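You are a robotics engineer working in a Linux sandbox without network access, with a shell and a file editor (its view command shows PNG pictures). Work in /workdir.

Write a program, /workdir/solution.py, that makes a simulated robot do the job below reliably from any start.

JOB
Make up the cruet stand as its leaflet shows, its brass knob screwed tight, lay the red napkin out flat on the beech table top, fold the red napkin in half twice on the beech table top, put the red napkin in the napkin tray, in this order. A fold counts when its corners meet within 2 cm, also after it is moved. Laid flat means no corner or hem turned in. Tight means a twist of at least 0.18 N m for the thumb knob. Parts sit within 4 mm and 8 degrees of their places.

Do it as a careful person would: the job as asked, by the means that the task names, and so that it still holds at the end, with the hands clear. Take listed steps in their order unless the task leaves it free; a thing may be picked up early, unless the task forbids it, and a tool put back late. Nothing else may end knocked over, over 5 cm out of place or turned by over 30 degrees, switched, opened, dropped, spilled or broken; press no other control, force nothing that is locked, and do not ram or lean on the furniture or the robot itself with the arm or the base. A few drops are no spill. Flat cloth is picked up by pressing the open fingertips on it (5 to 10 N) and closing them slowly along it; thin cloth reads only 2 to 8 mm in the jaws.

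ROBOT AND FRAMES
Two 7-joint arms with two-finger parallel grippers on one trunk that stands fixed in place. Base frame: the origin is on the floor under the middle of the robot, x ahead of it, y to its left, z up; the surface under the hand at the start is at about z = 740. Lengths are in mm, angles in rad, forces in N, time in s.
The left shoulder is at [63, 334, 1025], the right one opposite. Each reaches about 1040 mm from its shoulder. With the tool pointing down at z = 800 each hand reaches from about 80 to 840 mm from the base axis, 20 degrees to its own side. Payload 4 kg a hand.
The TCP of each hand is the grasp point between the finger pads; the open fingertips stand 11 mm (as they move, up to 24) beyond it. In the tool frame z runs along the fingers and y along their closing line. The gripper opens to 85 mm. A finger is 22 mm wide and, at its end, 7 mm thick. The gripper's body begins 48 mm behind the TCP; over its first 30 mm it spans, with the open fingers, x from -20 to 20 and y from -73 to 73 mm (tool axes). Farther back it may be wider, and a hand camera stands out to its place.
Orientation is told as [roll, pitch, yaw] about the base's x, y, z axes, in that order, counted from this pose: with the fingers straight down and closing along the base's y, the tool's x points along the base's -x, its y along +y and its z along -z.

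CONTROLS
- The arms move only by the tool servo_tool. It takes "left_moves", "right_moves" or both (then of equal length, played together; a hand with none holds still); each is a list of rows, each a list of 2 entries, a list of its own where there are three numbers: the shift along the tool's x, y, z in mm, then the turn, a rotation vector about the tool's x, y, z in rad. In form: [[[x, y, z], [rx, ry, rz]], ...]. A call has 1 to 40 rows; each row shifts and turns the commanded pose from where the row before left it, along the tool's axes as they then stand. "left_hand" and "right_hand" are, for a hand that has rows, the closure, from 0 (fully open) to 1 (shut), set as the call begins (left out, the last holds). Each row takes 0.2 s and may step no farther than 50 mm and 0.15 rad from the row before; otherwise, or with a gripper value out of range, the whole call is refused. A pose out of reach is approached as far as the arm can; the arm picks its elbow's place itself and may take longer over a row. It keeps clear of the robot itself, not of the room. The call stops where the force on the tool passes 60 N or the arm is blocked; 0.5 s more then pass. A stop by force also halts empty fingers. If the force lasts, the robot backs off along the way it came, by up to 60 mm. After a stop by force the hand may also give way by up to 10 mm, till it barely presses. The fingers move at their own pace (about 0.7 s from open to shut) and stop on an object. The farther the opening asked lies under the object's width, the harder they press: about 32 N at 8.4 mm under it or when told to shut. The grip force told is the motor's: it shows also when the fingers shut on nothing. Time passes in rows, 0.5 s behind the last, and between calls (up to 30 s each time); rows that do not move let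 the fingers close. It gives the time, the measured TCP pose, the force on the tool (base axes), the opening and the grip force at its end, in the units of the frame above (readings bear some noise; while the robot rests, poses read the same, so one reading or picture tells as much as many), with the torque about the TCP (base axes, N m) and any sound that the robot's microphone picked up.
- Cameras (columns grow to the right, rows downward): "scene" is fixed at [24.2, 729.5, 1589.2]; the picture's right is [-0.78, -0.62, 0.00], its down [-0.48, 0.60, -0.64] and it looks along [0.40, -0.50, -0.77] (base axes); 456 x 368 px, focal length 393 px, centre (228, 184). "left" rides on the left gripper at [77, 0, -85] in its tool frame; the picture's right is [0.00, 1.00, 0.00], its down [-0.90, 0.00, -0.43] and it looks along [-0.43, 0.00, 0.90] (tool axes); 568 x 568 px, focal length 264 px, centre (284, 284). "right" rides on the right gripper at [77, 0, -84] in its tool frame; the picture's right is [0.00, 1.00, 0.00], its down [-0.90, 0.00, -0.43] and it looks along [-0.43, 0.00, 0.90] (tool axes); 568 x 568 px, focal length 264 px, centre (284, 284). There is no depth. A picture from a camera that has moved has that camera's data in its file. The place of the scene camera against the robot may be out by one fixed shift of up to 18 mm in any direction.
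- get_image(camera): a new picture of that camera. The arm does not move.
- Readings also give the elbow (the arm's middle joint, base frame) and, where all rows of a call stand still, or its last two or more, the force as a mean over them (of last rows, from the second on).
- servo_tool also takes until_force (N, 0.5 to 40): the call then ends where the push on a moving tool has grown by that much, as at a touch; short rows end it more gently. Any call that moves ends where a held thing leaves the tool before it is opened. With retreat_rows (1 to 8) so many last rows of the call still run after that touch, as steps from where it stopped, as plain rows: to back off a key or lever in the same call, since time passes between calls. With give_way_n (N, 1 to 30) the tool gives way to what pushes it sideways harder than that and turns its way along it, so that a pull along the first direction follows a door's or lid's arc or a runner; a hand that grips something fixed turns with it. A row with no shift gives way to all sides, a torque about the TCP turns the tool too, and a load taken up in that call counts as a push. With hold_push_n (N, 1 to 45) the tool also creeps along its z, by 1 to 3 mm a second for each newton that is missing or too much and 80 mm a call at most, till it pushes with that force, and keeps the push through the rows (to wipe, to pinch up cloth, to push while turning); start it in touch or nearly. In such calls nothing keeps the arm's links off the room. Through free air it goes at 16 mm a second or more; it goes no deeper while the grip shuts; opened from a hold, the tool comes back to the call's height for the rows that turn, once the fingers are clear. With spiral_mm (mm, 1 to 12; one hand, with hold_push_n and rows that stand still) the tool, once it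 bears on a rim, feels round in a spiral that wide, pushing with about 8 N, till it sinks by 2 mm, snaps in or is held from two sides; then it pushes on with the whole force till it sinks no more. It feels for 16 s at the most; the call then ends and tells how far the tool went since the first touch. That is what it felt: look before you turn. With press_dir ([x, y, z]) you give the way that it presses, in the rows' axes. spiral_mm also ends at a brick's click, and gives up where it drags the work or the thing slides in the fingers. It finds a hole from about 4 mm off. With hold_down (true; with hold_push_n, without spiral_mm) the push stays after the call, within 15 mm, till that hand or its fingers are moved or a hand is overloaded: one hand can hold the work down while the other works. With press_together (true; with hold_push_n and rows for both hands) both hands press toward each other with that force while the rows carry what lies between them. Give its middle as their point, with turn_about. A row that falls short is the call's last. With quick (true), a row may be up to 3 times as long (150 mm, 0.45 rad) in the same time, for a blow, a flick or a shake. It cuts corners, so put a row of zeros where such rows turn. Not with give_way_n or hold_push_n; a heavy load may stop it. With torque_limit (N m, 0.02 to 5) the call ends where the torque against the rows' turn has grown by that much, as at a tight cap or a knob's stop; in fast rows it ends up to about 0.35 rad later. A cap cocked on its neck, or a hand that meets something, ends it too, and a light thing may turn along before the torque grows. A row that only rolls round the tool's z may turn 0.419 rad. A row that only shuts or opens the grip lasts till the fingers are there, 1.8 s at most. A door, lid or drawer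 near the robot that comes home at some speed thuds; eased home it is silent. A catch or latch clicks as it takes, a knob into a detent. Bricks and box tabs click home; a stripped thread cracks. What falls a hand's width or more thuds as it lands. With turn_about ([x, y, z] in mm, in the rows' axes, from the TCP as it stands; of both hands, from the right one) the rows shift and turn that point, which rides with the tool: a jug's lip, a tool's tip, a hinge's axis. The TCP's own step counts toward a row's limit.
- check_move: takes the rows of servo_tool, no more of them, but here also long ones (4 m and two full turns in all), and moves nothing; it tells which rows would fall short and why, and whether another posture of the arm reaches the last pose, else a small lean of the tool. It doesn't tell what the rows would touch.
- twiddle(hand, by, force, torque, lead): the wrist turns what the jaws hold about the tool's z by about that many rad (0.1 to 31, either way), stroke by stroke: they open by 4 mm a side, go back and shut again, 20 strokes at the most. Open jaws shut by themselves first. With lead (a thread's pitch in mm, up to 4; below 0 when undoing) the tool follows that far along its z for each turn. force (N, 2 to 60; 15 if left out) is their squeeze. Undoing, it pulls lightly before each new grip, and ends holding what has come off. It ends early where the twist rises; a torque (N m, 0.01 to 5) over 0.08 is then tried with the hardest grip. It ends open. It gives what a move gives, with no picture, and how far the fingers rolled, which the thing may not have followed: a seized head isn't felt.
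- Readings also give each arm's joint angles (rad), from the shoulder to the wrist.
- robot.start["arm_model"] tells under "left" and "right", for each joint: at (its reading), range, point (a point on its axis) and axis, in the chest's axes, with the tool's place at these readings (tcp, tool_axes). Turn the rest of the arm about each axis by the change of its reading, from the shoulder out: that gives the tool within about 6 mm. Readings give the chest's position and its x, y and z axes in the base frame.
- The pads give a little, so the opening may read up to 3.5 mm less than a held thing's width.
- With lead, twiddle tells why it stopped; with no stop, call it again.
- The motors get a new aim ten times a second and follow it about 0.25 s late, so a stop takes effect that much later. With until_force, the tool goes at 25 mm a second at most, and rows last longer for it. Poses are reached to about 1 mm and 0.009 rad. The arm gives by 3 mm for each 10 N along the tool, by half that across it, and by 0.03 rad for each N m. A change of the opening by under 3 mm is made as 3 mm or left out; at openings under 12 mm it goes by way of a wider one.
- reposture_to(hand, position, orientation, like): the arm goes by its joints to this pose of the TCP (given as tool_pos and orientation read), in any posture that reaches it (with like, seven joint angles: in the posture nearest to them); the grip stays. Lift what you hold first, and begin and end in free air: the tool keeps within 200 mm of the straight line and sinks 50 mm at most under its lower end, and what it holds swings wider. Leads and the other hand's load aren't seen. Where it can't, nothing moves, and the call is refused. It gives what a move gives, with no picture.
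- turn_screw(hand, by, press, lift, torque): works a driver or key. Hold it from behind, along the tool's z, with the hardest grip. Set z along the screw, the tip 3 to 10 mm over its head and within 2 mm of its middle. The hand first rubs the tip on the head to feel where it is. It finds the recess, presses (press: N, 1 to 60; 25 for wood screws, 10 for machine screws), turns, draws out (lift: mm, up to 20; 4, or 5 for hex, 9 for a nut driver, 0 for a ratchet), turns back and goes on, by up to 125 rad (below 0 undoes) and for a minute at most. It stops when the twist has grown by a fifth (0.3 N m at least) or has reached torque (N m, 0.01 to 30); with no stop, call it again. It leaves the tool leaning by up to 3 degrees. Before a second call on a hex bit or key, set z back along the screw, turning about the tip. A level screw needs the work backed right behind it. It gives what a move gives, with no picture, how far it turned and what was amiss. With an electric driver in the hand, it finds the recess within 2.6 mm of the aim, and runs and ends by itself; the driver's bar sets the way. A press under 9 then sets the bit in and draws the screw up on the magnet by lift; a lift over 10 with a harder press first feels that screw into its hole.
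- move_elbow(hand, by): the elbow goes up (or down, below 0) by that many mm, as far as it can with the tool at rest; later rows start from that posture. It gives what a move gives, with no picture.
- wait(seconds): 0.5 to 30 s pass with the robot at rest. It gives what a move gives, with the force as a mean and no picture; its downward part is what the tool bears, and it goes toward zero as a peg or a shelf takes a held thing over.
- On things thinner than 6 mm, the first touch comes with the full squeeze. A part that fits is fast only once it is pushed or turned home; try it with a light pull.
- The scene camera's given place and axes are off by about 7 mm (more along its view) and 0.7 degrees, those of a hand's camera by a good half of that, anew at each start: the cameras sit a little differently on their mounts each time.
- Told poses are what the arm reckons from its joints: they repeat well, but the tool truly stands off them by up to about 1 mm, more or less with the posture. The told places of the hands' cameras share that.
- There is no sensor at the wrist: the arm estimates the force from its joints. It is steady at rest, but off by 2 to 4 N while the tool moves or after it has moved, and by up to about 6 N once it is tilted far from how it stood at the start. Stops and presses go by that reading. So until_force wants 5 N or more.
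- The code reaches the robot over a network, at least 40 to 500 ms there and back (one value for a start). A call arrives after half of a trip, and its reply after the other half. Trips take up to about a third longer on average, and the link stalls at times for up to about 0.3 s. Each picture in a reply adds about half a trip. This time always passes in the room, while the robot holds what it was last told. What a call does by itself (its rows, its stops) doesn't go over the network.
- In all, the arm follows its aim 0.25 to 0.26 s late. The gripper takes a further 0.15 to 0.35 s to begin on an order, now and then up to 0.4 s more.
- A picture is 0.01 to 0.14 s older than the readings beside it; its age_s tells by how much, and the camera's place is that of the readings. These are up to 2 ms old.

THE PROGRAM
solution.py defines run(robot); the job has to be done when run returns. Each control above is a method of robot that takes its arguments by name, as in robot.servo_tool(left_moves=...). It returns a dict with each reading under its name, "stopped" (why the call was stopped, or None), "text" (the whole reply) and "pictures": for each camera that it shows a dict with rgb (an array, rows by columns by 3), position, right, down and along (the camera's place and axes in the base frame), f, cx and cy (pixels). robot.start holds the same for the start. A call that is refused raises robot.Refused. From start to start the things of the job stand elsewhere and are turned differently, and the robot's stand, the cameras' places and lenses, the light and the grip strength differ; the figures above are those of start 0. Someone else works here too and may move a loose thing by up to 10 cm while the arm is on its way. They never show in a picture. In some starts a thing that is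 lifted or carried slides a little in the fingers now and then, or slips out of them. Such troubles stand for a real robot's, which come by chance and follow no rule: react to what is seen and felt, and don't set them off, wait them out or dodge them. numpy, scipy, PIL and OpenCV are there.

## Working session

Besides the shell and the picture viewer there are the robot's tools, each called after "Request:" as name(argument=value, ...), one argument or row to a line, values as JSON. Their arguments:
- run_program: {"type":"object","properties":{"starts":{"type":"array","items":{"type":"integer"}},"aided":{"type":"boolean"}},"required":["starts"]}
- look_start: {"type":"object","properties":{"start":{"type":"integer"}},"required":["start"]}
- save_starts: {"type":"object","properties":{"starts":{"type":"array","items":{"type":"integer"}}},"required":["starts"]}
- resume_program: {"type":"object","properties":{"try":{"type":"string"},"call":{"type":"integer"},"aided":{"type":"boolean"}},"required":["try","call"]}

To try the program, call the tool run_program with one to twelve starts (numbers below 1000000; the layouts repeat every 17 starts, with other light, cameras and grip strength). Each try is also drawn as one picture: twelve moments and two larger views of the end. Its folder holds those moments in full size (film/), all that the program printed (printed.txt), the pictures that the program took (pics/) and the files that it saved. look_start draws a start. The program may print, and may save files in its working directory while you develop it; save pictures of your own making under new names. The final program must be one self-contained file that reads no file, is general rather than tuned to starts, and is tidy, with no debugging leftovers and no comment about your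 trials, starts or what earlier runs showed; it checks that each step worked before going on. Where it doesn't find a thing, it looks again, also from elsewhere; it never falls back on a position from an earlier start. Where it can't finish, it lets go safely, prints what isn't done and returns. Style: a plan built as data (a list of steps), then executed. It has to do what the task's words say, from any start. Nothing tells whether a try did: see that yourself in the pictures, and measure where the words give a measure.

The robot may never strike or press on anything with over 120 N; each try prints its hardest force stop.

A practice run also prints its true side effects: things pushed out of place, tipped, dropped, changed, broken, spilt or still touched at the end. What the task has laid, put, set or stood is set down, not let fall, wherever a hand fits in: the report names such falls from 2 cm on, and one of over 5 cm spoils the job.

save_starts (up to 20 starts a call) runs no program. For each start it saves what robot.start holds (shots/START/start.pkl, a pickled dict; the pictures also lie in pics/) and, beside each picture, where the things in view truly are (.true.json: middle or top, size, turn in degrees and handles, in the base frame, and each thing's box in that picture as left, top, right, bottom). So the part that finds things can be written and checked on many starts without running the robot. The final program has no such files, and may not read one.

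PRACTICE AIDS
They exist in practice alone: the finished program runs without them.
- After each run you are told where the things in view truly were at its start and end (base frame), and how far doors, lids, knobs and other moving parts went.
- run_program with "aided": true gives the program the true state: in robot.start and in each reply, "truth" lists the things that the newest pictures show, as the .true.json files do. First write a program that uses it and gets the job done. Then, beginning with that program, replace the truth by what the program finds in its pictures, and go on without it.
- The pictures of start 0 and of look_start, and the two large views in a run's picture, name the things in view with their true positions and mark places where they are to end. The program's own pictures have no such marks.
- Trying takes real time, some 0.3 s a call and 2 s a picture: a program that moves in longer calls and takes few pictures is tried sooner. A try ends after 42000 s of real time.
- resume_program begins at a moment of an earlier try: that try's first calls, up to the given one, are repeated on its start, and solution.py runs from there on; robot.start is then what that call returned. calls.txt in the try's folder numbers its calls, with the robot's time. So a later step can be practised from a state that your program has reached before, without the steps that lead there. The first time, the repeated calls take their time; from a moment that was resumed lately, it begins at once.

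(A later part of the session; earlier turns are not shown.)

```bash
cd /workdir; cat src/h_napkin.py
```

```text
# ---------------------------------------------------------------- the napkin's steps

HALF = SIDE / 2
DRAWN_HEIGHT, DRAWN_BACK = 135.0, 220.0


class Napkin:
    """Spreading, folding and stowing the napkin."""

    def __init__(self, place, cruet):
        self.place, self.body, self.cruet = place, place.body, cruet
        self.hands = ClothHands(place)
        self.tray = self.basket = self.spot = self.cloth = None
        self.surveys, self.stalls, self.folded = 0, 0, False

    # ---- looking

    def survey(self):
        """Find the tray and the basket, and choose the spot on the beech top with the most room."""
        place = self.place
        aside = 45 * heading(2.4 * self.surveys) * min(self.surveys, 1)
        self.surveys += 1
        self.body.heeds_losses = False
        place.park("left")
        views = [place.view_from("right", aside + [x, y, 1060], down(0, lean))
                 for x, y, lean in ((420, -350, 0), (420, -50, 0), (600, -50, 0.2), (600, -350, 0.2))]
        if self.spot is None:
            calibrate(place.eyes["right"], views)
        self.tray, self.basket = (find_box(views, kind, place.table) for kind in (TRAY, BASKET))
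        spots = mesh(max(place.table.front + 180, 480) + np.arange(0, 30, 10),
                     place.table.left - np.arange(340, 560, 5), LYING).reshape(-1, 3)
        cloud = self.obstacles()
        room = (np.abs(spots[:, None, :2] - cloud[None, cloud[:, 2] < 790, :2]) - [30, 0]).max(2).min(1)
        self.spot = spots[np.argmax(np.minimum(room, 215) - 0.15 * np.abs(spots[:, 1] - 30))]

    def obstacles(self):
        return np.vstack([self.tray.cloud(), self.basket.cloud(), self.cruet.obstacles(None)[::3]])

    def look(self):
        """The napkin as it shows from over the work spot, else from other sides."""
        self.hands.part()
        self.place.park("left")
        views = [self.place.view_from("right", at(self.spot, 1040), TOOL_DOWN)]
        for aside in ([120, -220, 0], [-60, -220, 0], [0, 120, 0], None):
            try:
                self.cloth = Cloth(views, self.spot, 480)
                if self.cloth.is_whole() or aside is None:
                    return self.cloth
            except Failed:
                if aside is None:
                    raise
            views.append(self.place.view_from("right", at(self.spot + aside, 1060), down(0, 0.2 * (aside[0] > 0))))

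    # ---- spreading

    def draw_out(self, box):
        """Drag the napkin from a box onto the work spot by a bit of it that lies in a corner."""
        place, hands, hand = self.place, self.hands, "right"
        yaw = bearing(box.middle - self.body.arms[hand].shoulder)
        views = [place.view_from(hand, at(box.middle - 110 * heading(yaw), 930), down(yaw, 0.25))]
        if box is self.basket:
            box = self.basket = find_box(views, BASKET, place.table)
        heap, goal = Cloth(views, box.middle, 170, box.kind.floor + 8), self.spot + [-135, 165, 0]
        corner = min((box.point(box.kind.half * signs, box.kind.floor) for signs in itertools.product((1, -1), repeat=2)),
                     key=lambda point: apart(point, goal - 65 * LEFTWARD))
        closing = box.axes[:, 1]
        axes, rim = hands.level_axes(hand, corner, closing), box.cloud()
        spots = heap.plane[::3, ::3].reshape(-1, 3) + UP * (11 * abs(axes[2, 0]) - 8)
        spots = spots[np.all([heap.covers(spots + by * closing) for by in (-20, 0, 20)], 0) & (box.outside_by(spots) < -12)]
        point = next((spot for spot in spots[np.argsort(np.linalg.norm(spots - corner, axis=1))]
                      if clearance(*tips_at(spot, axes, 36), 36, rim) > 7), None)
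        if point is None:
            raise Failed(f"the fingers find no place to take the napkin in the {box.kind.name}")
        hands.pinch(heap, {hand: point}, closing, {hand: axes}, 36)
        self.drag(hand, point, closing, goal)

    def drag(self, hand, point, closing, goal, height=75):
        """Draw the pinched napkin to a point of the table, at first so high above it, and let go."""
        hands, way, axes = self.hands, unit(at(goal - point, 0)), self.body.aim[hand][1]
        stops = (at(point + min(9000 / height, apart(point, goal) / 2) * way, TABLE + height),
                 at(goal - min(100, apart(point, goal) / 3) * way, TABLE + max(35, height / 3.6)), at(goal, TABLE + 10))

        def winds_up(turned):
            poses = [hands.reaching(hand, stop, turned) for stop in stops]
            return any(abs(self.body.foresee(hand, poses[:count])[0][6]) > 2.7 for count in (1, 2, 3))

        yaws = wrap(2 * (bearing(way) - bearing(closing))) / 2 + np.array(sorted(np.arange(-2.4, 2.5, 0.3), key=abs))
        choices = [down(bearing(axes[:, 1]) - np.pi / 2 + yaw) for yaw in yaws if abs(yaw) < 2]
        turned = next(itertools.filterfalse(winds_up, choices), axes)
        hands.lead({hand: at(point, TABLE + height)}, {hand: axes})
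        for stop in stops:
            hands.lead({hand: stop}, {hand: turned})
        hands.release(heading(bearing(turned[:, 1])))

    def pinch_axes(self, points):
        """Tool axes with which both hands can pinch at {hand: point}, if there are any."""
        line, cloud = unit(points["left"] - points["right"]), self.obstacles()
        poses = {h: self.hands.reaching(h, points[h], axes, 48) for h, axes in facing(line, ALONG).items()}
        stretch = max(self.body.arms[hand].stretch(*pose) for hand, pose in poses.items())
        if apart(*points.values()) > 170 and (abs(line[0]) < 0.8 or stretch < 0.93) and all(
                points[h][0] > self.place.table.front + 12 and abs(pose[1][2, 1]) < 0.04 and pose[1][2, 2] < -0.93
                and clearance(*pose, 48, cloud) > 6 for h, pose in poses.items()):
            return {hand: pose[1] for hand, pose in poses.items()}
        return None

    def holds(self, cloth):
        """Pairs of points to lift the napkin by, the best first: neighbouring corners, else tips far apart.

        Hung from opposite corners it would fold onto itself, so a lone corner is taken some way along its edge.
        Where it lies double, the fingers nip the very edge, so as to take only the layer that sticks out."""
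        options, pairs = [], list(itertools.permutations(cloth.peaks(), 2))
        double = cloth.area < 0.6 * SIDE ** 2 and (self.stalls or self.folded) or cloth.area < 0.5 * SIDE ** 2
        ends = [id(first) for first, second in pairs if apart(first.point, second.point) > 400]
        for first, second in pairs:
            gap, points = apart(first.point, second.point), [p.point + 36 * p.inward for p in (first, second)]
            line = unit(second.point - first.point)
            likely = first.likeness > 0.45 or cloth.area > 0.65 * SIDE ** 2 or id(second) in ends and cloth.area > 0.4 * SIDE ** 2
            if likely and 0.45 < first.inward @ line < 0.9 and 250 < gap < 345:
                inward = across(line) * np.sign(across(line) @ first.inward)
                points = [peak.point + along * line + 10 * inward for peak, along in ((first, 35), (second, -35))]
                options.append((1000 + 200 * (first.likeness + second.likeness) - abs(gap - SIDE) / 2,
                                [cloth.edge(point + 15 * inward, -inward) - 3 * inward if double and id(peak) not in ends
                                 else point for peak, point in zip((first, second), points)]))
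                continue
            if first.likeness > 0.65 and gap > 345:
                for sign in (1, -1):
                    edge, inward = (turn(UP * side * np.pi / 4) @ first.inward for side in (sign, -sign))
                    length = apart(first.point, cloth.edge(first.point + 12 * first.inward, edge))
                    options.append((gap + length, [first.point + np.clip(length - 22, 21, 105) * edge + 26 * inward, points[1]]))
            options.append((gap, points))
        holds = []
        for _, points in sorted(options, key=lambda option: -option[0]):
            points = dict(zip(HANDS, sorted(points, key=lambda point: -point[1])))
            if apart(*points.values()) > 0.6 * max(apart(*p) for _, p in options) and self.pinch_axes(points) \
                    and all(max(apart(points[h], other[h]) for h in HANDS) > 40 for other in holds):
                holds.append(points)
        return holds

    def gather(self, cloth):
        """Drag the napkin onto the work spot with one hand, by the bit nearest to where that is to end."""
        goal, cloud = self.spot + [-135, 165, 0], self.obstacles()
        for peak in sorted(cloth.peaks(), key=lambda peak: apart(peak.point, goal) - 1000 * (apart(peak.point, goal) > 150)):
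            point, hand = peak.point + 30 * peak.inward, "left" if peak.point[1] > self.spot[1] + 80 else "right"
            axes = self.hands.level_axes(hand, point, peak.inward)
            if point[0] > self.place.table.front + 12 and min(box.outside_by(point) for box in (self.tray, self.basket)) > 0 \
                    and clearance(*tips_at(point, axes, 48), 48, cloud) > 6:
                self.place.park("right" if hand == "left" else "left")
                self.hands.pinch(cloth, {hand: point}, peak.inward, {hand: axes})
                return self.drag(hand, point, peak.inward, goal if apart(point, goal) > 150 else self.spot + [100, -100, 0])
        raise Failed("the fingers find no place to take the napkin")

    def peel(self, cloth):
        """Nip the edge of a bundle beside its best corner and lift it high, so that its layers fall open."""
        goal, cloud = self.spot + [-135, 165, 0], self.obstacles()
        choices = [(peak, turn(UP * sign * np.pi / 4) @ peak.inward, turn(UP * -sign * np.pi / 4) @ peak.inward)
                   for peak in sorted(cloth.peaks(), key=lambda peak: -peak.likeness) for sign in (1, -1)]
        for peak, edge, inward in choices[self.stalls // 3 % 4:] + choices:
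            point = cloth.edge(peak.point + 30 * edge + 30 * inward, -inward) - 3 * inward
            hand = "left" if point[1] > self.spot[1] + 80 else "right"
            axes = self.hands.level_axes(hand, point, edge)
            if point[0] > self.place.table.front + 12 and clearance(*tips_at(point, axes, 48), 48, cloud) > 6:
                self.place.park("right" if hand == "left" else "left")
                self.hands.pinch(cloth, {hand: point}, edge, {hand: axes})
                self.hands.lead({hand: at(point, TABLE + 200)}, {hand: axes})
                return self.drag(hand, self.spot + [130, -130, 0], edge, goal, 340)
        raise Failed("the fingers find no place to take the napkin")

    def hang(self, cloth, points, widest):
        """Lift the napkin by two points and pull it taut between them over the work spot; tells the hands' distance."""
        hands, line = self.hands, unit(points["left"] - points["right"])
        middle, span = np.mean(list(points.values()), 0), apart(*points.values())
        axes = {hand: hands.reaching(hand, points[hand], r, 48)[1] for hand, r in facing(line, ALONG).items()}
        hands.pinch(cloth, points, line, axes)
        DEV(self, "pinched", 2)
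        hands.carry(middle, line, span, 110, 25)
        hands.carry(self.spot, LEFTWARD, span - 15, 335, 30)
        return hands.tauten(self.spot, 335, widest)

    def draw_down(self, span, way):
        """Lay the hanging napkin onto the work spot, drawing it one way along a lane with room for the hands."""
        hang, cloud = np.interp(span, [240, 340], [SIDE - 25, 235]), self.obstacles()
        start = self.spot - way * (hang - 90)
        start[0] = max(start[0], 305)
        stops = [(start + along * way, height) for along, height in (
            (0, hang + 30), (25, hang - 25), (0.46 * hang, 0.58 * hang), (hang - 30, 60), (hang + 20, 26), (hang + 55, 10))]

        def worth(lane):
            shift, slack = lane
            room = min(clearance(*tips_at(at(middle + (shift + sign * (span - slack + 52) / 2) * LEFTWARD, TABLE + height),
                                          down(np.pi), 52), 52, cloud) for middle, height in stops[2:] for sign in (1, -1))
            return min(room, 20) - 0.02 * abs(shift - max(span / 2 - 130, 0)) - 0.1 * slack

        shift, slack = max(itertools.product(np.arange(-60, 91, 15), (0, 40, 80, 120)), key=worth)
        for middle, height in stops:
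            self.hands.carry(middle + shift * LEFTWARD, LEFTWARD, span - slack, height)
        self.hands.unpinch(LEFTWARD)

    def lay_flat(self):
        for _ in range(10):
            before, cloth = self.cloth, self.look()
            self.stalls = self.stalls + 1 if before and abs(cloth.area - before.area) < 0.06 * SIDE ** 2 else 0
            holds = self.holds(cloth)
            points = holds[self.stalls // 2 % len(holds)] if holds else None
            DEV(self, "look", 1, cloth, points)
            if cloth.is_flat():
                return
            boxes = [box for box in (self.basket, self.tray) if np.mean(box.outside_by(cloth.outline) < 10) > 0.6]
            if boxes:
                self.draw_out(boxes[0])
            elif cloth.area < 0.28 * SIDE ** 2 and (self.folded or self.stalls % 3 == 2):
                self.peel(cloth)
            elif points:
                way = AHEAD * np.sign(across(points["left"] - points["right"]) @ (cloth.middle - points["left"]))
                self.draw_down(self.hang(cloth, points, 380), way)
            else:
                self.gather(cloth)
            self.folded = self.folded and bool(boxes)
        raise Failed("the napkin would not lie flat")

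    # ---- folding

    def corners_ahead(self, expected, way, line, within):
        """The corners that the hands are to fold onto, as their own cameras show them."""
        seen = {h: Cloth([self.place.look(h)], expected[h], 140).corner(way, sign * line) for h, sign in SIDES.items()}
        log(">>   goals", *(g.round().astype(int).tolist() for g in seen.values()))
        return {hand: seen[hand] if apart(seen[hand], expected[hand]) < within else expected[hand] for hand in HANDS}

    def fold_once(self):
        """Hang the napkin by its far corners, lay its lower half toward the robot and bring the upper half back over it."""
        hands, cloth, tab = self.hands, self.cloth, 13
        ahead, left = cloth.directions()
        corners = {hand: cloth.corner(ahead, sign * left) for hand, sign in SIDES.items()}
        line, outward = crosswise(corners, ahead)
        points = {h: cloth.edge(corners[h] - 35 * sign * line - 25 * outward, outward) - 10 * outward for h, sign in SIDES.items()}
        span = self.hang(cloth, points, 270)
        if span < 215:
            self.draw_down(span, AHEAD)
            raise Failed("the fingers took too much of the corners")
        self.folded = True
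        drawn = at([max(self.place.table.front + 35, 385), self.spot[1]], LYING)
        for along, height in ((325, 292), (245, 255), (150, 170), (85, DRAWN_HEIGHT), (0, DRAWN_HEIGHT)):
            hands.carry(drawn + along * AHEAD, LEFTWARD, span, height)
        DEV(self, "pulled", 2)
        goals = {hand: drawn + 160 * AHEAD + sign * HALF * LEFTWARD for hand, sign in SIDES.items()}
        goals = self.corners_ahead(goals, AHEAD, LEFTWARD, 70)
        line, way = crosswise(goals, AHEAD)
        for back, height in ((115, 115), (tab + 55, 72)):
            hands.carry(sum(goals.values()) / 2 - back * way, line, span, height, 15)
        goals = self.corners_ahead(goals, AHEAD, LEFTWARD, 20)
        line, way = crosswise(goals, AHEAD)
        hands.carry(sum(goals.values()) / 2 - (tab + 12) * way, line, span, 38, 15)
        hands.set_down(sum(goals.values()) / 2 - tab * way, way, span)

    def fold_twice(self, bite=47, force=9, drop=2.2):
        """Take the right end of the strip and turn it over onto the left end, drawn to the right if that is too far off."""
        hands, cloth, insets, tab, lean = self.hands, self.cloth, (24, 20), 35, 0.5
        ahead, left = cloth.directions()
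        goals, ends = ({h: cloth.corner(side * left, sign * ahead) for h, sign in SIDES.items()} for side in (1, -1))
        line, way = crosswise(goals, left)
        leaned, cloud = turn(across(way) * lean), self.cruet.obstacles(None)

        def fits(pull):
            poses = {h: tips_at(at(goals[h] - pull * left - (tab - 20) * way - 22 * SIDES[h] * line, TABLE + 18), leaned @ axes)
                     for h, axes in facing(line, WRISTS_APART).items()}
            return all(self.body.arms[h].stretch(*pose) < 0.975 and clearance(*pose, 50, cloud) > 8 for h, pose in poses.items())

        most = min(goal[1] for goal in goals.values()) - DRAWN_BACK - self.tray.cloud()[:, 1].max() + 20
        pull = next((pull for pull in np.arange(0, most, 10) if fits(pull)), max(most, 0))
        log(">>   pull", pull, most)
        end_line, outward = crosswise(ends, -left)
        edges = {h: cloth.edge(ends[h] - SIDES[h] * inset * end_line - 25 * outward, outward) for h, inset in zip(HANDS, insets)}
        hands.scoop(cloth, edges, outward, facing(end_line, WRISTS_APART), 2, bite, force, drop)
        start, span = np.mean([hands.tips(hand) for hand in HANDS], 0), apart(*map(hands.tips, HANDS))
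        hands.carry(start + (0 if pull else 20) * left, end_line, span, 30, 20, WRISTS_APART)
        if pull:
            goals = {hand: goal - pull * left for hand, goal in goals.items()}
            along = (sum(goals.values()) / 2 - start) @ left - DRAWN_BACK
            hands.carry(start + along * left, end_line, span, DRAWN_HEIGHT, 15, WRISTS_APART)
            DEV(self, "pulled", 2)
        for back, height, leaning in ((155, 108, 0.5), (tab + 50, 70, 0.9), (tab + 15, 40, 1), (tab, 18, 1)):
            slant = unit(span * line + 14 * way)
            hands.carry(goals["left"] - (insets[0] + 2) * line - back * way - span / 2 * slant, slant, span, height, 20,
                        WRISTS_APART, across(way) * lean * leaning)
            if pull and height > 50:
                goals = self.corners_ahead(goals, way, line, 50 if height > 100 else 20)
                line, way = crosswise(goals, way)
        DEV(self, "down", 2)
        hands.slip_out(way, facing(slant, WRISTS_APART), TABLE + 8)

    def smooth_corners(self):
        """Pat down the tips of the folded napkin's four corners."""
        cloth, hand = self.cloth, "right"
        ahead, left = cloth.directions()
        corner = cloth.corner(left, ahead)
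        self.hands.pat(hand, [corner - 2 * ahead - 3 * left, corner - 14 * ahead - 11 * left], down(bearing(ahead)))

    def check_shape(self, length, width):
        """Make sure that the napkin lies as a neat rectangle of this size from left to right and from near to far."""
        cloth = self.look()
        DEV(self, "strip" if length > HALF else "packet", 1, cloth)
        size = np.array([np.ptp(cloth.outline @ way) for way in cloth.directions()[::-1]])
        log(">>   size", size.round(), round(cloth.area / length / width, 2))
        if np.abs(size - [length, width]).max() > 40 or abs(cloth.area / (length * width) - 1) > 0.25:
            raise Failed("the corners of the napkin do not meet")

    # ---- stowing

    def stow(self):
        """Draw the folded napkin by its spine over the tray's rim, low, so that its layers stay together."""
        hands, hand, cloth = self.hands, "right", self.cloth
        if self.tray.outside_by(cloth.outline).max() < 0:
            return
        tray = self.tray = find_box([self.place.view_from(hand, at(self.tray.middle, 1040), TOOL_DOWN)], TRAY, self.place.table)
        ends = {h: cloth.corner(-LEFTWARD, sign * AHEAD) for h, sign in SIDES.items()}
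        line, outward = crosswise(ends, -LEFTWARD)
        spine = cloth.edge(sum(ends.values()) / 2 - 25 * outward, outward)
        hands.scoop(cloth, {hand: spine}, outward, {hand: down(bearing(line))}, 4, 66, 14, 0)
        yaw = wrap(4 * tray.angle) / 4
        way, goal = heading(yaw - np.pi / 2), tray.middle + np.clip((spine - tray.middle) @ heading(yaw), -10, 10) * heading(yaw)
        hands.lead({hand: hands.tips(hand) + 25 * outward + 30 * UP}, {hand: down(bearing(line))})
        for along, height in ((-160, 55), (-50, 60), (10, 45), (20, 12)):
            if (goal + along * way - hands.tips(hand)) @ way > 0:
                hands.lead({hand: goal + along * way + height * UP}, {hand: down(yaw)})
                DEV(self, "drag", 2)
        hands.release(way)

    def check_tray(self):
        """Make sure that the napkin lies in the tray, still folded."""
        view = self.place.view_from("right", at(self.tray.middle, 1000), TOOL_DOWN)
        cloth = self.cloth = Cloth([view], self.tray.middle, 200, TRAY.floor + 6)
        DEV(self, "stowed", 1, cloth)
        size = np.array([np.ptp(cloth.outline @ way) for way in cloth.directions()[::-1]])
        log(">>   size", size.round(), round(cloth.area / HALF ** 2, 2))
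        if self.tray.outside_by(cloth.outline).max() > 0 or size.max() > HALF + 50:
            raise Failed("the napkin does not lie folded in the tray")

    def let_go(self):
        """Lower what the hands still hold onto the table, and draw them clear."""
        body, hands = self.body, self.hands
        body.play({hand: [body.aim[hand]] * 3 for hand in HANDS})
        here, hands.holding = {hand: hands.tips(hand) for hand in hands.holding}, ()
        if any(point[2] > TABLE + 35 for point in here.values()):
            middle, axes = np.mean(list(here.values()), 0), {hand: body.aim[hand][1] for hand in here}
            for goal, height in ((self.spot + 60 * AHEAD, max(middle[2], 880)), (self.spot - 90 * AHEAD, TABLE + 35)):
                hands.lead({h: at(p - middle + goal, height) for h, p in here.items()}, axes)
        hands.assume(dict(body.aim), 50)
        hands.rise(HANDS, 60)
        hands.part()
        for hand in HANDS:
            self.place.withdraw(hand)
```

```bash
cd /workdir; cat src/f_cloth.py src/a_core.py src/d_place.py
```

```text
# ---------------------------------------------------------------- seeing the napkin

SIDE, CELL, LYING = 318.0, 19.7, TABLE + 1
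Peak = collections.namedtuple("Peak", "point inward likeness")


def across(way):
    """The level direction to the left of another."""
    return np.cross(UP, unit(at(way, 0)))


def disc(radius):
    return cv2.getStructuringElement(cv2.MORPH_ELLIPSE, (2 * radius + 1,) * 2)


class Cloth:
    """The napkin as some views show it: mapped from straight above, a millimetre to a cell."""

    def __init__(self, views, middle, half=330, level=LYING):
        self.views, self.level = views, level
        self.origin = at(middle, level) - [half, half, 0]
        self.plane = self.origin + mesh(np.arange(2 * half), np.arange(2 * half), 0)
        red = (mean_tint(views, "red", self.plane) > 0).astype(np.uint8)
        labels, count = ndimage.label(cv2.morphologyEx(red, cv2.MORPH_CLOSE, disc(9)))
        sizes = np.bincount(labels.ravel(), minlength=2)[1:]
        if sizes.max() < 2500:
            raise Failed("the napkin was not found")
        self.mask = ndimage.binary_fill_holes(labels == sizes.argmax() + 1)
        self.area, self.middle = float(self.mask.sum()), self.plane[self.mask].mean(0)
        border = max(cv2.findContours(self.mask.astype(np.uint8), cv2.RETR_EXTERNAL, cv2.CHAIN_APPROX_NONE)[0], key=len)
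        self.outline = self.plane[border[:, 0, 1], border[:, 0, 0]]

    def covers(self, points):
        return pick(self.mask.astype(np.float32), (points - self.origin)[..., 1::-1]) > 0.5

    def is_whole(self):
        """Whether the views reach beyond the outline all round."""
        beyond = self.outline + 12 * np.array([unit(way) for way in self.outline - self.middle])
        return np.mean(sum(view.sees(beyond) for view in self.views) < 0.5) < 0.02

    def shows_in(self, view, near):
        """Whether a later view has the cloth in the same place, around a point."""
        points = at(near, self.level) + mesh(*[np.arange(-90, 91, 3)] * 2, 0).reshape(-1, 3)
        points = points[view.sees(points) > 0.9]
        red, expected = view.tint_at("red", points) > 0, self.covers(points)
        DEV(self, f"same {(red & expected).sum() / max(expected.sum(), 1):.2f} {(red & ~expected).sum() / max(red.sum(), 1):.2f}", 1)
        return (red & expected).sum() > 0.4 * expected.sum() and (red & expected).sum() > 0.5 * red.sum()

    def directions(self):
        """The two directions of its edges that are nearest to ahead and to the left."""
        angle = np.radians(cv2.minAreaRect(self.outline[:, :2].astype(np.float32))[2])
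        return heading(wrap(4 * angle) / 4), heading(wrap(4 * angle) / 4 + np.pi / 2)

    def is_flat(self):
        corners = [peak for peak in self.peaks() if peak.likeness > 0.55]
        return len(corners) == 4 and self.area > 0.915 * SIDE ** 2

    def paleness(self, points):
        """From 0 on the red ground to 1 on a stripe."""
        seen = sum(view.sees(points) for view in self.views)
        redness = sum(pick(view.colours()[..., 1], view.project(points)) * view.sees(points) for view in self.views)
        return np.clip((0.65 - redness / np.maximum(seen, 1e-3)) / 0.5, 0, 1) * (seen > 0.9) * self.covers(points)

    def on_stripe(self, point, way, reach=24):
        """The nearest point on a stripe that runs about along `way` near a point."""
        offsets = np.arange(-reach, reach + 0.1, 0.5)
        patch = at(point, self.level) + offsets[:, None, None] * across(way) + np.arange(-9, 10)[:, None] * unit(at(way, 0))
        profile = ndimage.gaussian_filter1d(np.median(self.paleness(patch), 1), 5)
        if np.ptp(profile) < 0.2:
            raise Failed("the napkin's middle stripe cannot be made out")
        return at(point, self.level) + offsets[profile.argmax()] * across(way)

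    def edge(self, point, way):
        """Where the cloth ends, going from a point on it along `way`."""
        line = at(point, self.level) + np.outer(np.arange(0, 400, 0.5), unit(at(way, 0)))
        return line[np.argmin(self.covers(line))]

    def tip(self, way):
        """The point of the outline that lies farthest along a direction."""
        return self.outline[np.argmax(self.outline @ way)]

    def corner(self, first, second):
        """Where the two edges meet that face these directions; a curled tip does not count."""
        tip, normals, levels = self.tip(first + second), [], []
        for facing, other in ((first, second), (second, first)):
            lines = tip - np.arange(14, 62, 2)[:, None, None] * other - np.arange(-25, 25, 0.5)[:, None] * facing
            covered = self.covers(lines)
            rim = lines[np.arange(len(lines)), covered.argmax(1)]
            rim = rim[covered.any(1) & ~covered[:, 0] & (sum(view.sees(rim + 4 * facing) for view in self.views) > 0.9)]
            if len(rim) < 10:
                return tip
            slope, level = np.polyfit(rim @ other, rim @ facing, 1)
            normals.append((facing - slope * other)[:2])
            levels.append(level)
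        return at(np.linalg.solve(normals, levels), self.level)

    def peaks(self):
        """The jutting points of the outline, each with its likeness to a flat corner of the napkin."""
        line = ndimage.gaussian_filter1d(self.outline, 2, axis=0, mode="wrap")
        before, after = np.roll(line, 30, 0) - line, np.roll(line, -30, 0) - line
        sharpness = (before * after).sum(1) / np.linalg.norm(before, axis=1) / np.linalg.norm(after, axis=1)
        sharpness[~self.covers(line + (before + after) / 3)] = -1
        peaks = []
        for index in np.flatnonzero((sharpness == ndimage.maximum_filter1d(sharpness, 50, mode="wrap")) & (sharpness > -0.8)):
            ways = [unit(line[(index + 56 * sign) % len(line)] - line[(index + 12 * sign) % len(line)]) for sign in (1, -1)]
            steps = np.arange(6, 74, 2.0)
            patch = line[index] + steps[:, None, None] * ways[0] + steps[:, None] * ways[1]
            pale, likeness = self.paleness(patch), 0.0
            for first, second in itertools.product(np.arange(30, 46, 2), repeat=2):
                stripes = np.add.outer(np.abs(steps - first) < 3, np.abs(steps - second) < 3)
                likeness = max(likeness, np.corrcoef(stripes.ravel(), pale.ravel() + 1e-6 * stripes.ravel())[0, 1])
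            likeness *= self.covers(patch).mean() ** 2 * np.clip(2.5 - 3 * abs(ways[0] @ ways[1]), 0, 1)
            peaks.append(Peak(line[index], unit(before[index] + after[index]), likeness))
        return peaks
"""Cruet stand and napkin: assemble the stand, then spread, fold and stow the napkin."""
import collections
import functools
import itertools

import cv2
import numpy as np
from scipy import ndimage, optimize, spatial
from scipy.spatial.transform import Rotation

HANDS = ("left", "right")
UP = np.array([0.0, 0.0, 1.0])
TOOL_DOWN = np.diag([-1.0, 1.0, -1.0])
STILL = [[0.0, 0.0, 0.0], [0.0, 0.0, 0.0]]
FULL_OPENING = 85.0


class Failed(Exception):
    """A step did not work out; the plan may try it again."""


class OutOfReach(Failed):
    """An arm fell short of a pose."""


# ---------------------------------------------------------------- geometry

def unit(v):
    v = np.asarray(v, float)
    return v / max(np.linalg.norm(v), 1e-9)


def turn(rotvec):
    return Rotation.from_rotvec(rotvec).as_matrix()


def rotvec_of(matrix):
    return Rotation.from_matrix(matrix).as_rotvec()


def wrap(angle):
    return (angle + np.pi) % (2 * np.pi) - np.pi


def heading(angle):
    return np.array([np.cos(angle), np.sin(angle), 0.0])


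def bearing(v):
    return float(np.arctan2(v[1], v[0]))


def at(xy, z):
    return np.array([xy[0], xy[1], z], float)


def apart(a, b):
    return float(np.hypot(a[0] - b[0], a[1] - b[1]))


def down(yaw=0.0, lean=0.0, toward=None):
    """Tool axes: fingers down, camera trailing behind heading `yaw`, tips leaning `toward` a heading."""
    toward = yaw if toward is None else toward
    return turn(np.cross(heading(toward), UP) * lean) @ turn(UP * yaw) @ TOOL_DOWN


def tip_reach(opening):
    """How far the fingertips stand beyond the TCP at this opening."""
    return float(np.interp(opening, [0, 20, 36, 50, 65, 85], [24.0, 23.8, 22.5, 20.5, 17.5, 11.0]))


# ---------------------------------------------------------------- arm model

class Arm:
    """Kinematics of one arm, to foresee what it reaches and how its wrist winds up."""

    def __init__(self, model, chest):
        self.zero = np.array(model["at"])
        self.limit = np.array(model["range"])
        self.points = np.array(model["point"]) + chest
        self.axes = np.array([unit(a) for a in model["axis"]])
        self.tcp = np.array(model["tcp"]) + chest
        self.tool = Rotation.from_matrix(np.array(model["tool_axes"]).T).as_matrix()
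        self.shoulder = self.points[1]

    def forward(self, q):
        spins = turn(self.axes * (q - self.zero)[:, None])
        rot, shift, points, axes = np.eye(3), np.zeros(3), [], []
        for spin, point, axis in zip(spins, self.points, self.axes):
            points.append(rot @ point + shift)
            axes.append(rot @ axis)
            shift = shift + rot @ (point - spin @ point)
            rot = rot @ spin
        return rot @ self.tcp + shift, rot @ self.tool, np.array(points), np.array(axes)

    def follow(self, q, poses):
        """Joint angles after tracking these poses with an endless last joint, and the worst miss in mm."""
        q, worst = np.array(q, float), 0.0
        low, high = self.limit[:6, 0] + 0.05, self.limit[:6, 1] - 0.05
        low[3] = 0.25
        for position, axes in poses:
            for _ in range(8):
                p, r, points, joints = self.forward(q)
                error = np.r_[(position - p) / 300, rotvec_of(axes @ r.T)]
                if np.linalg.norm(error) < 0.004:
                    break
                jac = np.vstack([np.cross(joints, p - points).T / 300, joints.T])
                ease = np.r_[np.clip(np.minimum(q[:6] - low, high - q[:6]) / 0.3, 0.15, 1), 1]
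                step = ease * (jac.T @ np.linalg.solve(jac * ease @ jac.T + 2e-3 * np.eye(6), error))
                q += step / max(1.0, np.abs(step).max() / 0.4)
                q[:6] = np.clip(q[:6], low, high)
            worst = max(worst, 300 * np.linalg.norm(error))
        return q, worst

    def stretch(self, position, axes):
        """Share of the arm's length that it takes to put the wrist behind this pose."""
        hand = np.linalg.norm(self.tcp - self.points[5])
        length = np.linalg.norm(self.points[3] - self.points[1]) + np.linalg.norm(self.points[5] - self.points[3])
        return np.linalg.norm(position - hand * axes[:, 2] - self.shoulder) / length


# ---------------------------------------------------------------- motion

def glide(start, end, count, spin=0):
    """Poses on the straight way from one pose to another, with `spin` more full turns of the wrist."""
    swing = rotvec_of(start[1].T @ end[1])
    return [(start[0] + (end[0] - start[0]) * t, start[1] @ turn(swing * t) @ turn(UP * 2 * np.pi * spin * t))
            for t in np.arange(1, count + 1) / count]


def rows_along(start, path):
    """The servo rows that lead from a pose through these others."""
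    return [[(r.T @ (position - p)).tolist(), rotvec_of(r.T @ axes).tolist()]
            for (p, r), (position, axes) in zip([start, *path], path)]


def rows_needed(start, end, step, spin=0, swing=0.14):
    twist = rotvec_of(start[1].T @ end[1])
    angle = np.hypot(np.linalg.norm(twist[:2]), twist[2] + 2 * np.pi * spin)
    if spin:
        angle += np.linalg.norm(twist[:2])
    return int(max(1, np.ceil(np.linalg.norm(end[0] - start[0]) / step), np.ceil(angle / swing)))


class Body:
    """The robot's two hands: readings, the poses last commanded, and moves in the base frame."""

    def __init__(self, robot):
        self.robot = robot
        self.now = dict(robot.start)
        chest = np.array(self.now["chest position"], float)
        self.arms = {h: Arm(robot.start["arm_model"][h], chest) for h in HANDS}
        self.aim = {h: self.pose(h) for h in HANDS}
        self.first_joints = {h: self.joints(h) for h in HANDS}
        self.heeds_losses = True

    def pose(self, hand):
        axes = Rotation.from_euler("xyz", self.now[hand + "_orientation"]).as_matrix() @ TOOL_DOWN
        return np.array(self.now[hand + "_tool_pos"], float), axes

    def width(self, hand):
        return self.now[hand + "_grip_width"]

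    def force(self, hand):
        return np.array(self.now[hand + "_wrist_force"], float)

    def joints(self, hand):
        return np.array(self.now[hand + "_joint angles"], float)

    def call(self, control, **arguments):
        try:
            reply = getattr(self.robot, control)(**arguments)
        except self.robot.Refused as refusal:
            raise Failed(f"{control} was refused: {refusal}") from refusal
        self.now.update(reply)
        return reply

    def play(self, paths, opening=None, **options):
        """Lead the hands through these poses, one a row. Tells whether an awaited touch ended the move."""
        for hand, width in (opening or {}).items():
            options[hand + "_hand"] = float(np.clip(1 - width / FULL_OPENING, 0, 1))
        total = len(next(iter(paths.values())))
        for first in range(0, total, 40):
            moves = {}
            for hand, path in paths.items():
                moves[hand + "_moves"] = rows_along(self.aim[hand], path[first:first + 40])
                self.aim[hand] = path[first:first + 40][-1]
            reply = self.call("servo_tool", **moves, **options)
            stopped = reply["stopped"]
            for hand in paths:
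                (p, r), (aim_p, aim_r) = self.pose(hand), self.aim[hand]
                miss = max(np.linalg.norm(p - aim_p), 100 * np.linalg.norm(rotvec_of(r.T @ aim_r)))
                if stopped or miss > 2.5:
                    self.aim[hand] = (p, r)
                if miss > 10 and not stopped and any(hand in key and "out of reach" in key for key in reply):
                    raise OutOfReach(f"the {hand} hand cannot reach {np.round(aim_p)}")
            if stopped and ("spiral_mm" in options or "until_force" in options and "changed by" in stopped):
                return True
            if stopped and (self.heeds_losses or "left the tool" not in stopped):
                raise Failed(stopped)
        return False

    def reaches(self, hand, poses):
        """Ask the robot whether the hand gets through these poses from where it is."""
        reply = self.robot.check_move(**{hand + "_moves": rows_along(self.aim[hand], poses)})
        return "fall short" not in reply["text"]

    def untangle(self, hand, position, axes):
        """Bring an arm with a joint at its end into a pose by its joints, in a posture like its first."""
        self.call("reposture_to", hand=hand, position=position.tolist(), like=[*self.first_joints[hand][:6].tolist(), 0],
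                  orientation=Rotation.from_matrix(axes @ TOOL_DOWN).as_euler("xyz").tolist())
        self.aim[hand] = self.pose(hand)

    def foresee(self, hand, poses):
        """Joint angles and worst miss if the hand went through these poses by the short way."""
        way, last = [], self.aim[hand]
        for pose in poses:
            way += glide(last, pose, rows_needed(last, pose, 80, swing=0.35))
            last = pose
        return self.arms[hand].follow(self.joints(hand), way)

    def move(self, goals, step=45.0, swing=0.14, unwind=False, then=(), **options):
        """Move hands straight to {hand: (position, axes)}; with `unwind` the wrist may go the long way round."""
        goals = {h: (np.array(p, float), self.aim[h][1] if r is None else r) for h, (p, r) in goals.items()}
        spins = dict.fromkeys(goals, 0)
        if unwind:
            for hand, goal in goals.items():
                joints = np.array([self.foresee(hand, [goal, *then][:n + 1])[0] for n in range(len(then) + 1)])
                winding = joints[:, 6] + 0.85 * joints[:, 4]
                middle = (winding.max() + winding.min()) / 2
                if np.abs(joints[:, 6]).max() > 2.6 and abs(middle) > np.pi + 0.2:
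                    arm = self.arms[hand]
                    spins[hand] = -int(np.sign(middle) * np.sign(arm.axes[6] @ arm.tool[:, 2]))
        count = max(rows_needed(self.aim[h], g, step, spins[h], swing) for h, g in goals.items())
        return self.play({h: glide(self.aim[h], g, count, spins[h]) for h, g in goals.items()}, **options)

    def go(self, hand, position, axes=None, opening=None, **options):
        opening = None if opening is None else {hand: opening}
        return self.move({hand: (position, axes)}, opening=opening, **options)

    def shift(self, hand, by, **options):
        return self.go(hand, self.aim[hand][0] + np.array(by, float), **options)

    def jaws(self, hand, opening, rows=1, **options):
        return self.play({hand: [self.aim[hand]] * rows}, {hand: opening}, **options)

    def leaning(self, hand, position, axes, most=0.97):
        """These axes, with the fingers leaned away from the shoulder as far as it takes to reach a position."""
        arm = self.arms[hand]
        hinge = np.cross(heading(bearing(position - arm.shoulder)), UP)
        leaned = [turn(hinge * lean) @ axes for lean in np.arange(0, 0.9, 0.04)]
        return next((r for r in leaned if arm.stretch(position, r) < most), leaned[-1])

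    def settle(self, hand, position, axes, within=0.6):
        """Trim the commanded pose till the measured one is where it should be."""
        for _ in range(4):
            p, r = self.pose(hand)
            if np.linalg.norm(position - p) < within and np.linalg.norm(rotvec_of(r.T @ axes)) < 0.008:
                break
            aim_p, aim_r = self.aim[hand]
            self.go(hand, aim_p + 0.8 * (position - p), turn(0.8 * rotvec_of(axes @ r.T)) @ aim_r)


# ---------------------------------------------------------------- the workplace

CLEAR = ROD_TOP + 24
PARKED = {"left": np.array([400.0, 420.0, 1080.0]), "right": np.array([400.0, -420.0, 1080.0])}
EASY = {"left": down(0.6), "right": down(-0.6)}


class Workplace:
    """The robot at the table: looking, and crossing the table above all that stands on it."""

    def __init__(self, robot):
        self.body = Body(robot)
        self.eyes = {hand: Eye() for hand in HANDS}
        self.table = None

    def look(self, hand):
        picture = self.body.call("get_image", camera=hand)["pictures"][hand]
        return View(picture, self.eyes[hand], self.body.pose(hand), self.body.width(hand))

    def travel(self, hand, position, axes, level=CLEAR + 14, opening=None, then=()):
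        """Cross to above a position; an empty hand that gets stuck on the way is untangled at its home."""
        try:
            self.cross(hand, position, axes, level, opening, then)
        except OutOfReach:
            if opening is None:
                raise
            here = self.body.aim[hand][0]
            self.body.untangle(hand, at((here + PARKED[hand]) / 2, 1100), down(bearing(axes[:, 1]) - np.pi / 2))
            self.cross(hand, position, axes, level, opening, then)

    def cross(self, hand, position, axes, level, opening, then):
        """Rise to a level and cross to above a position; the hand turns only well back from the leaflet."""
        body = self.body
        here, start_axes = body.aim[hand]
        start, end = at(here, max(here[2], level)), at(position, max(position[2], level))

        def kept_back(point):
            limit = self.table.leaflet_foot - 40 + 0.37 * (point[2] - 900) if self.table else np.inf
            return np.r_[min(point[0], limit), point[1:]] if point[2] < 1040 else point

        for point, wanted, crossing in ((start, start_axes, False), (kept_back(start), start_axes, False),
                                        (kept_back(end), axes, True), (end, axes, False)):
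            if crossing or np.linalg.norm(point - body.aim[hand][0]) > 1:
                body.go(hand, point, body.leaning(hand, point, wanted, 0.985), unwind=crossing,
                        opening=opening if crossing else None, then=[(position, axes), *then])

    def view_from(self, hand, position, axes):
        self.travel(hand, position, axes, opening=FULL_OPENING)
        return self.look(hand)

    def lower(self, hand, position, axes, force=10):
        """Go down to a pose, feeling for things in the way."""
        for _ in range(3):
            before = self.body.pose(hand)[0]
            if not self.body.go(hand, position, axes, step=20, until_force=force):
                return
            if np.linalg.norm(self.body.pose(hand)[0] - before) < 6:
                break
        raise Failed(f"something is in the way of the {hand} hand")

    def withdraw(self, hand):
        """Raise an empty hand clear of the table, whatever posture it was left in."""
        position, axes = self.body.aim[hand]
        self.travel(hand, position, axes, CLEAR + 60, opening=self.body.width(hand))
        self.travel(hand, position, EASY[hand], CLEAR + 60, opening=FULL_OPENING)

    def park(self, hand):
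        self.travel(hand, PARKED[hand], EASY[hand], opening=FULL_OPENING)
```

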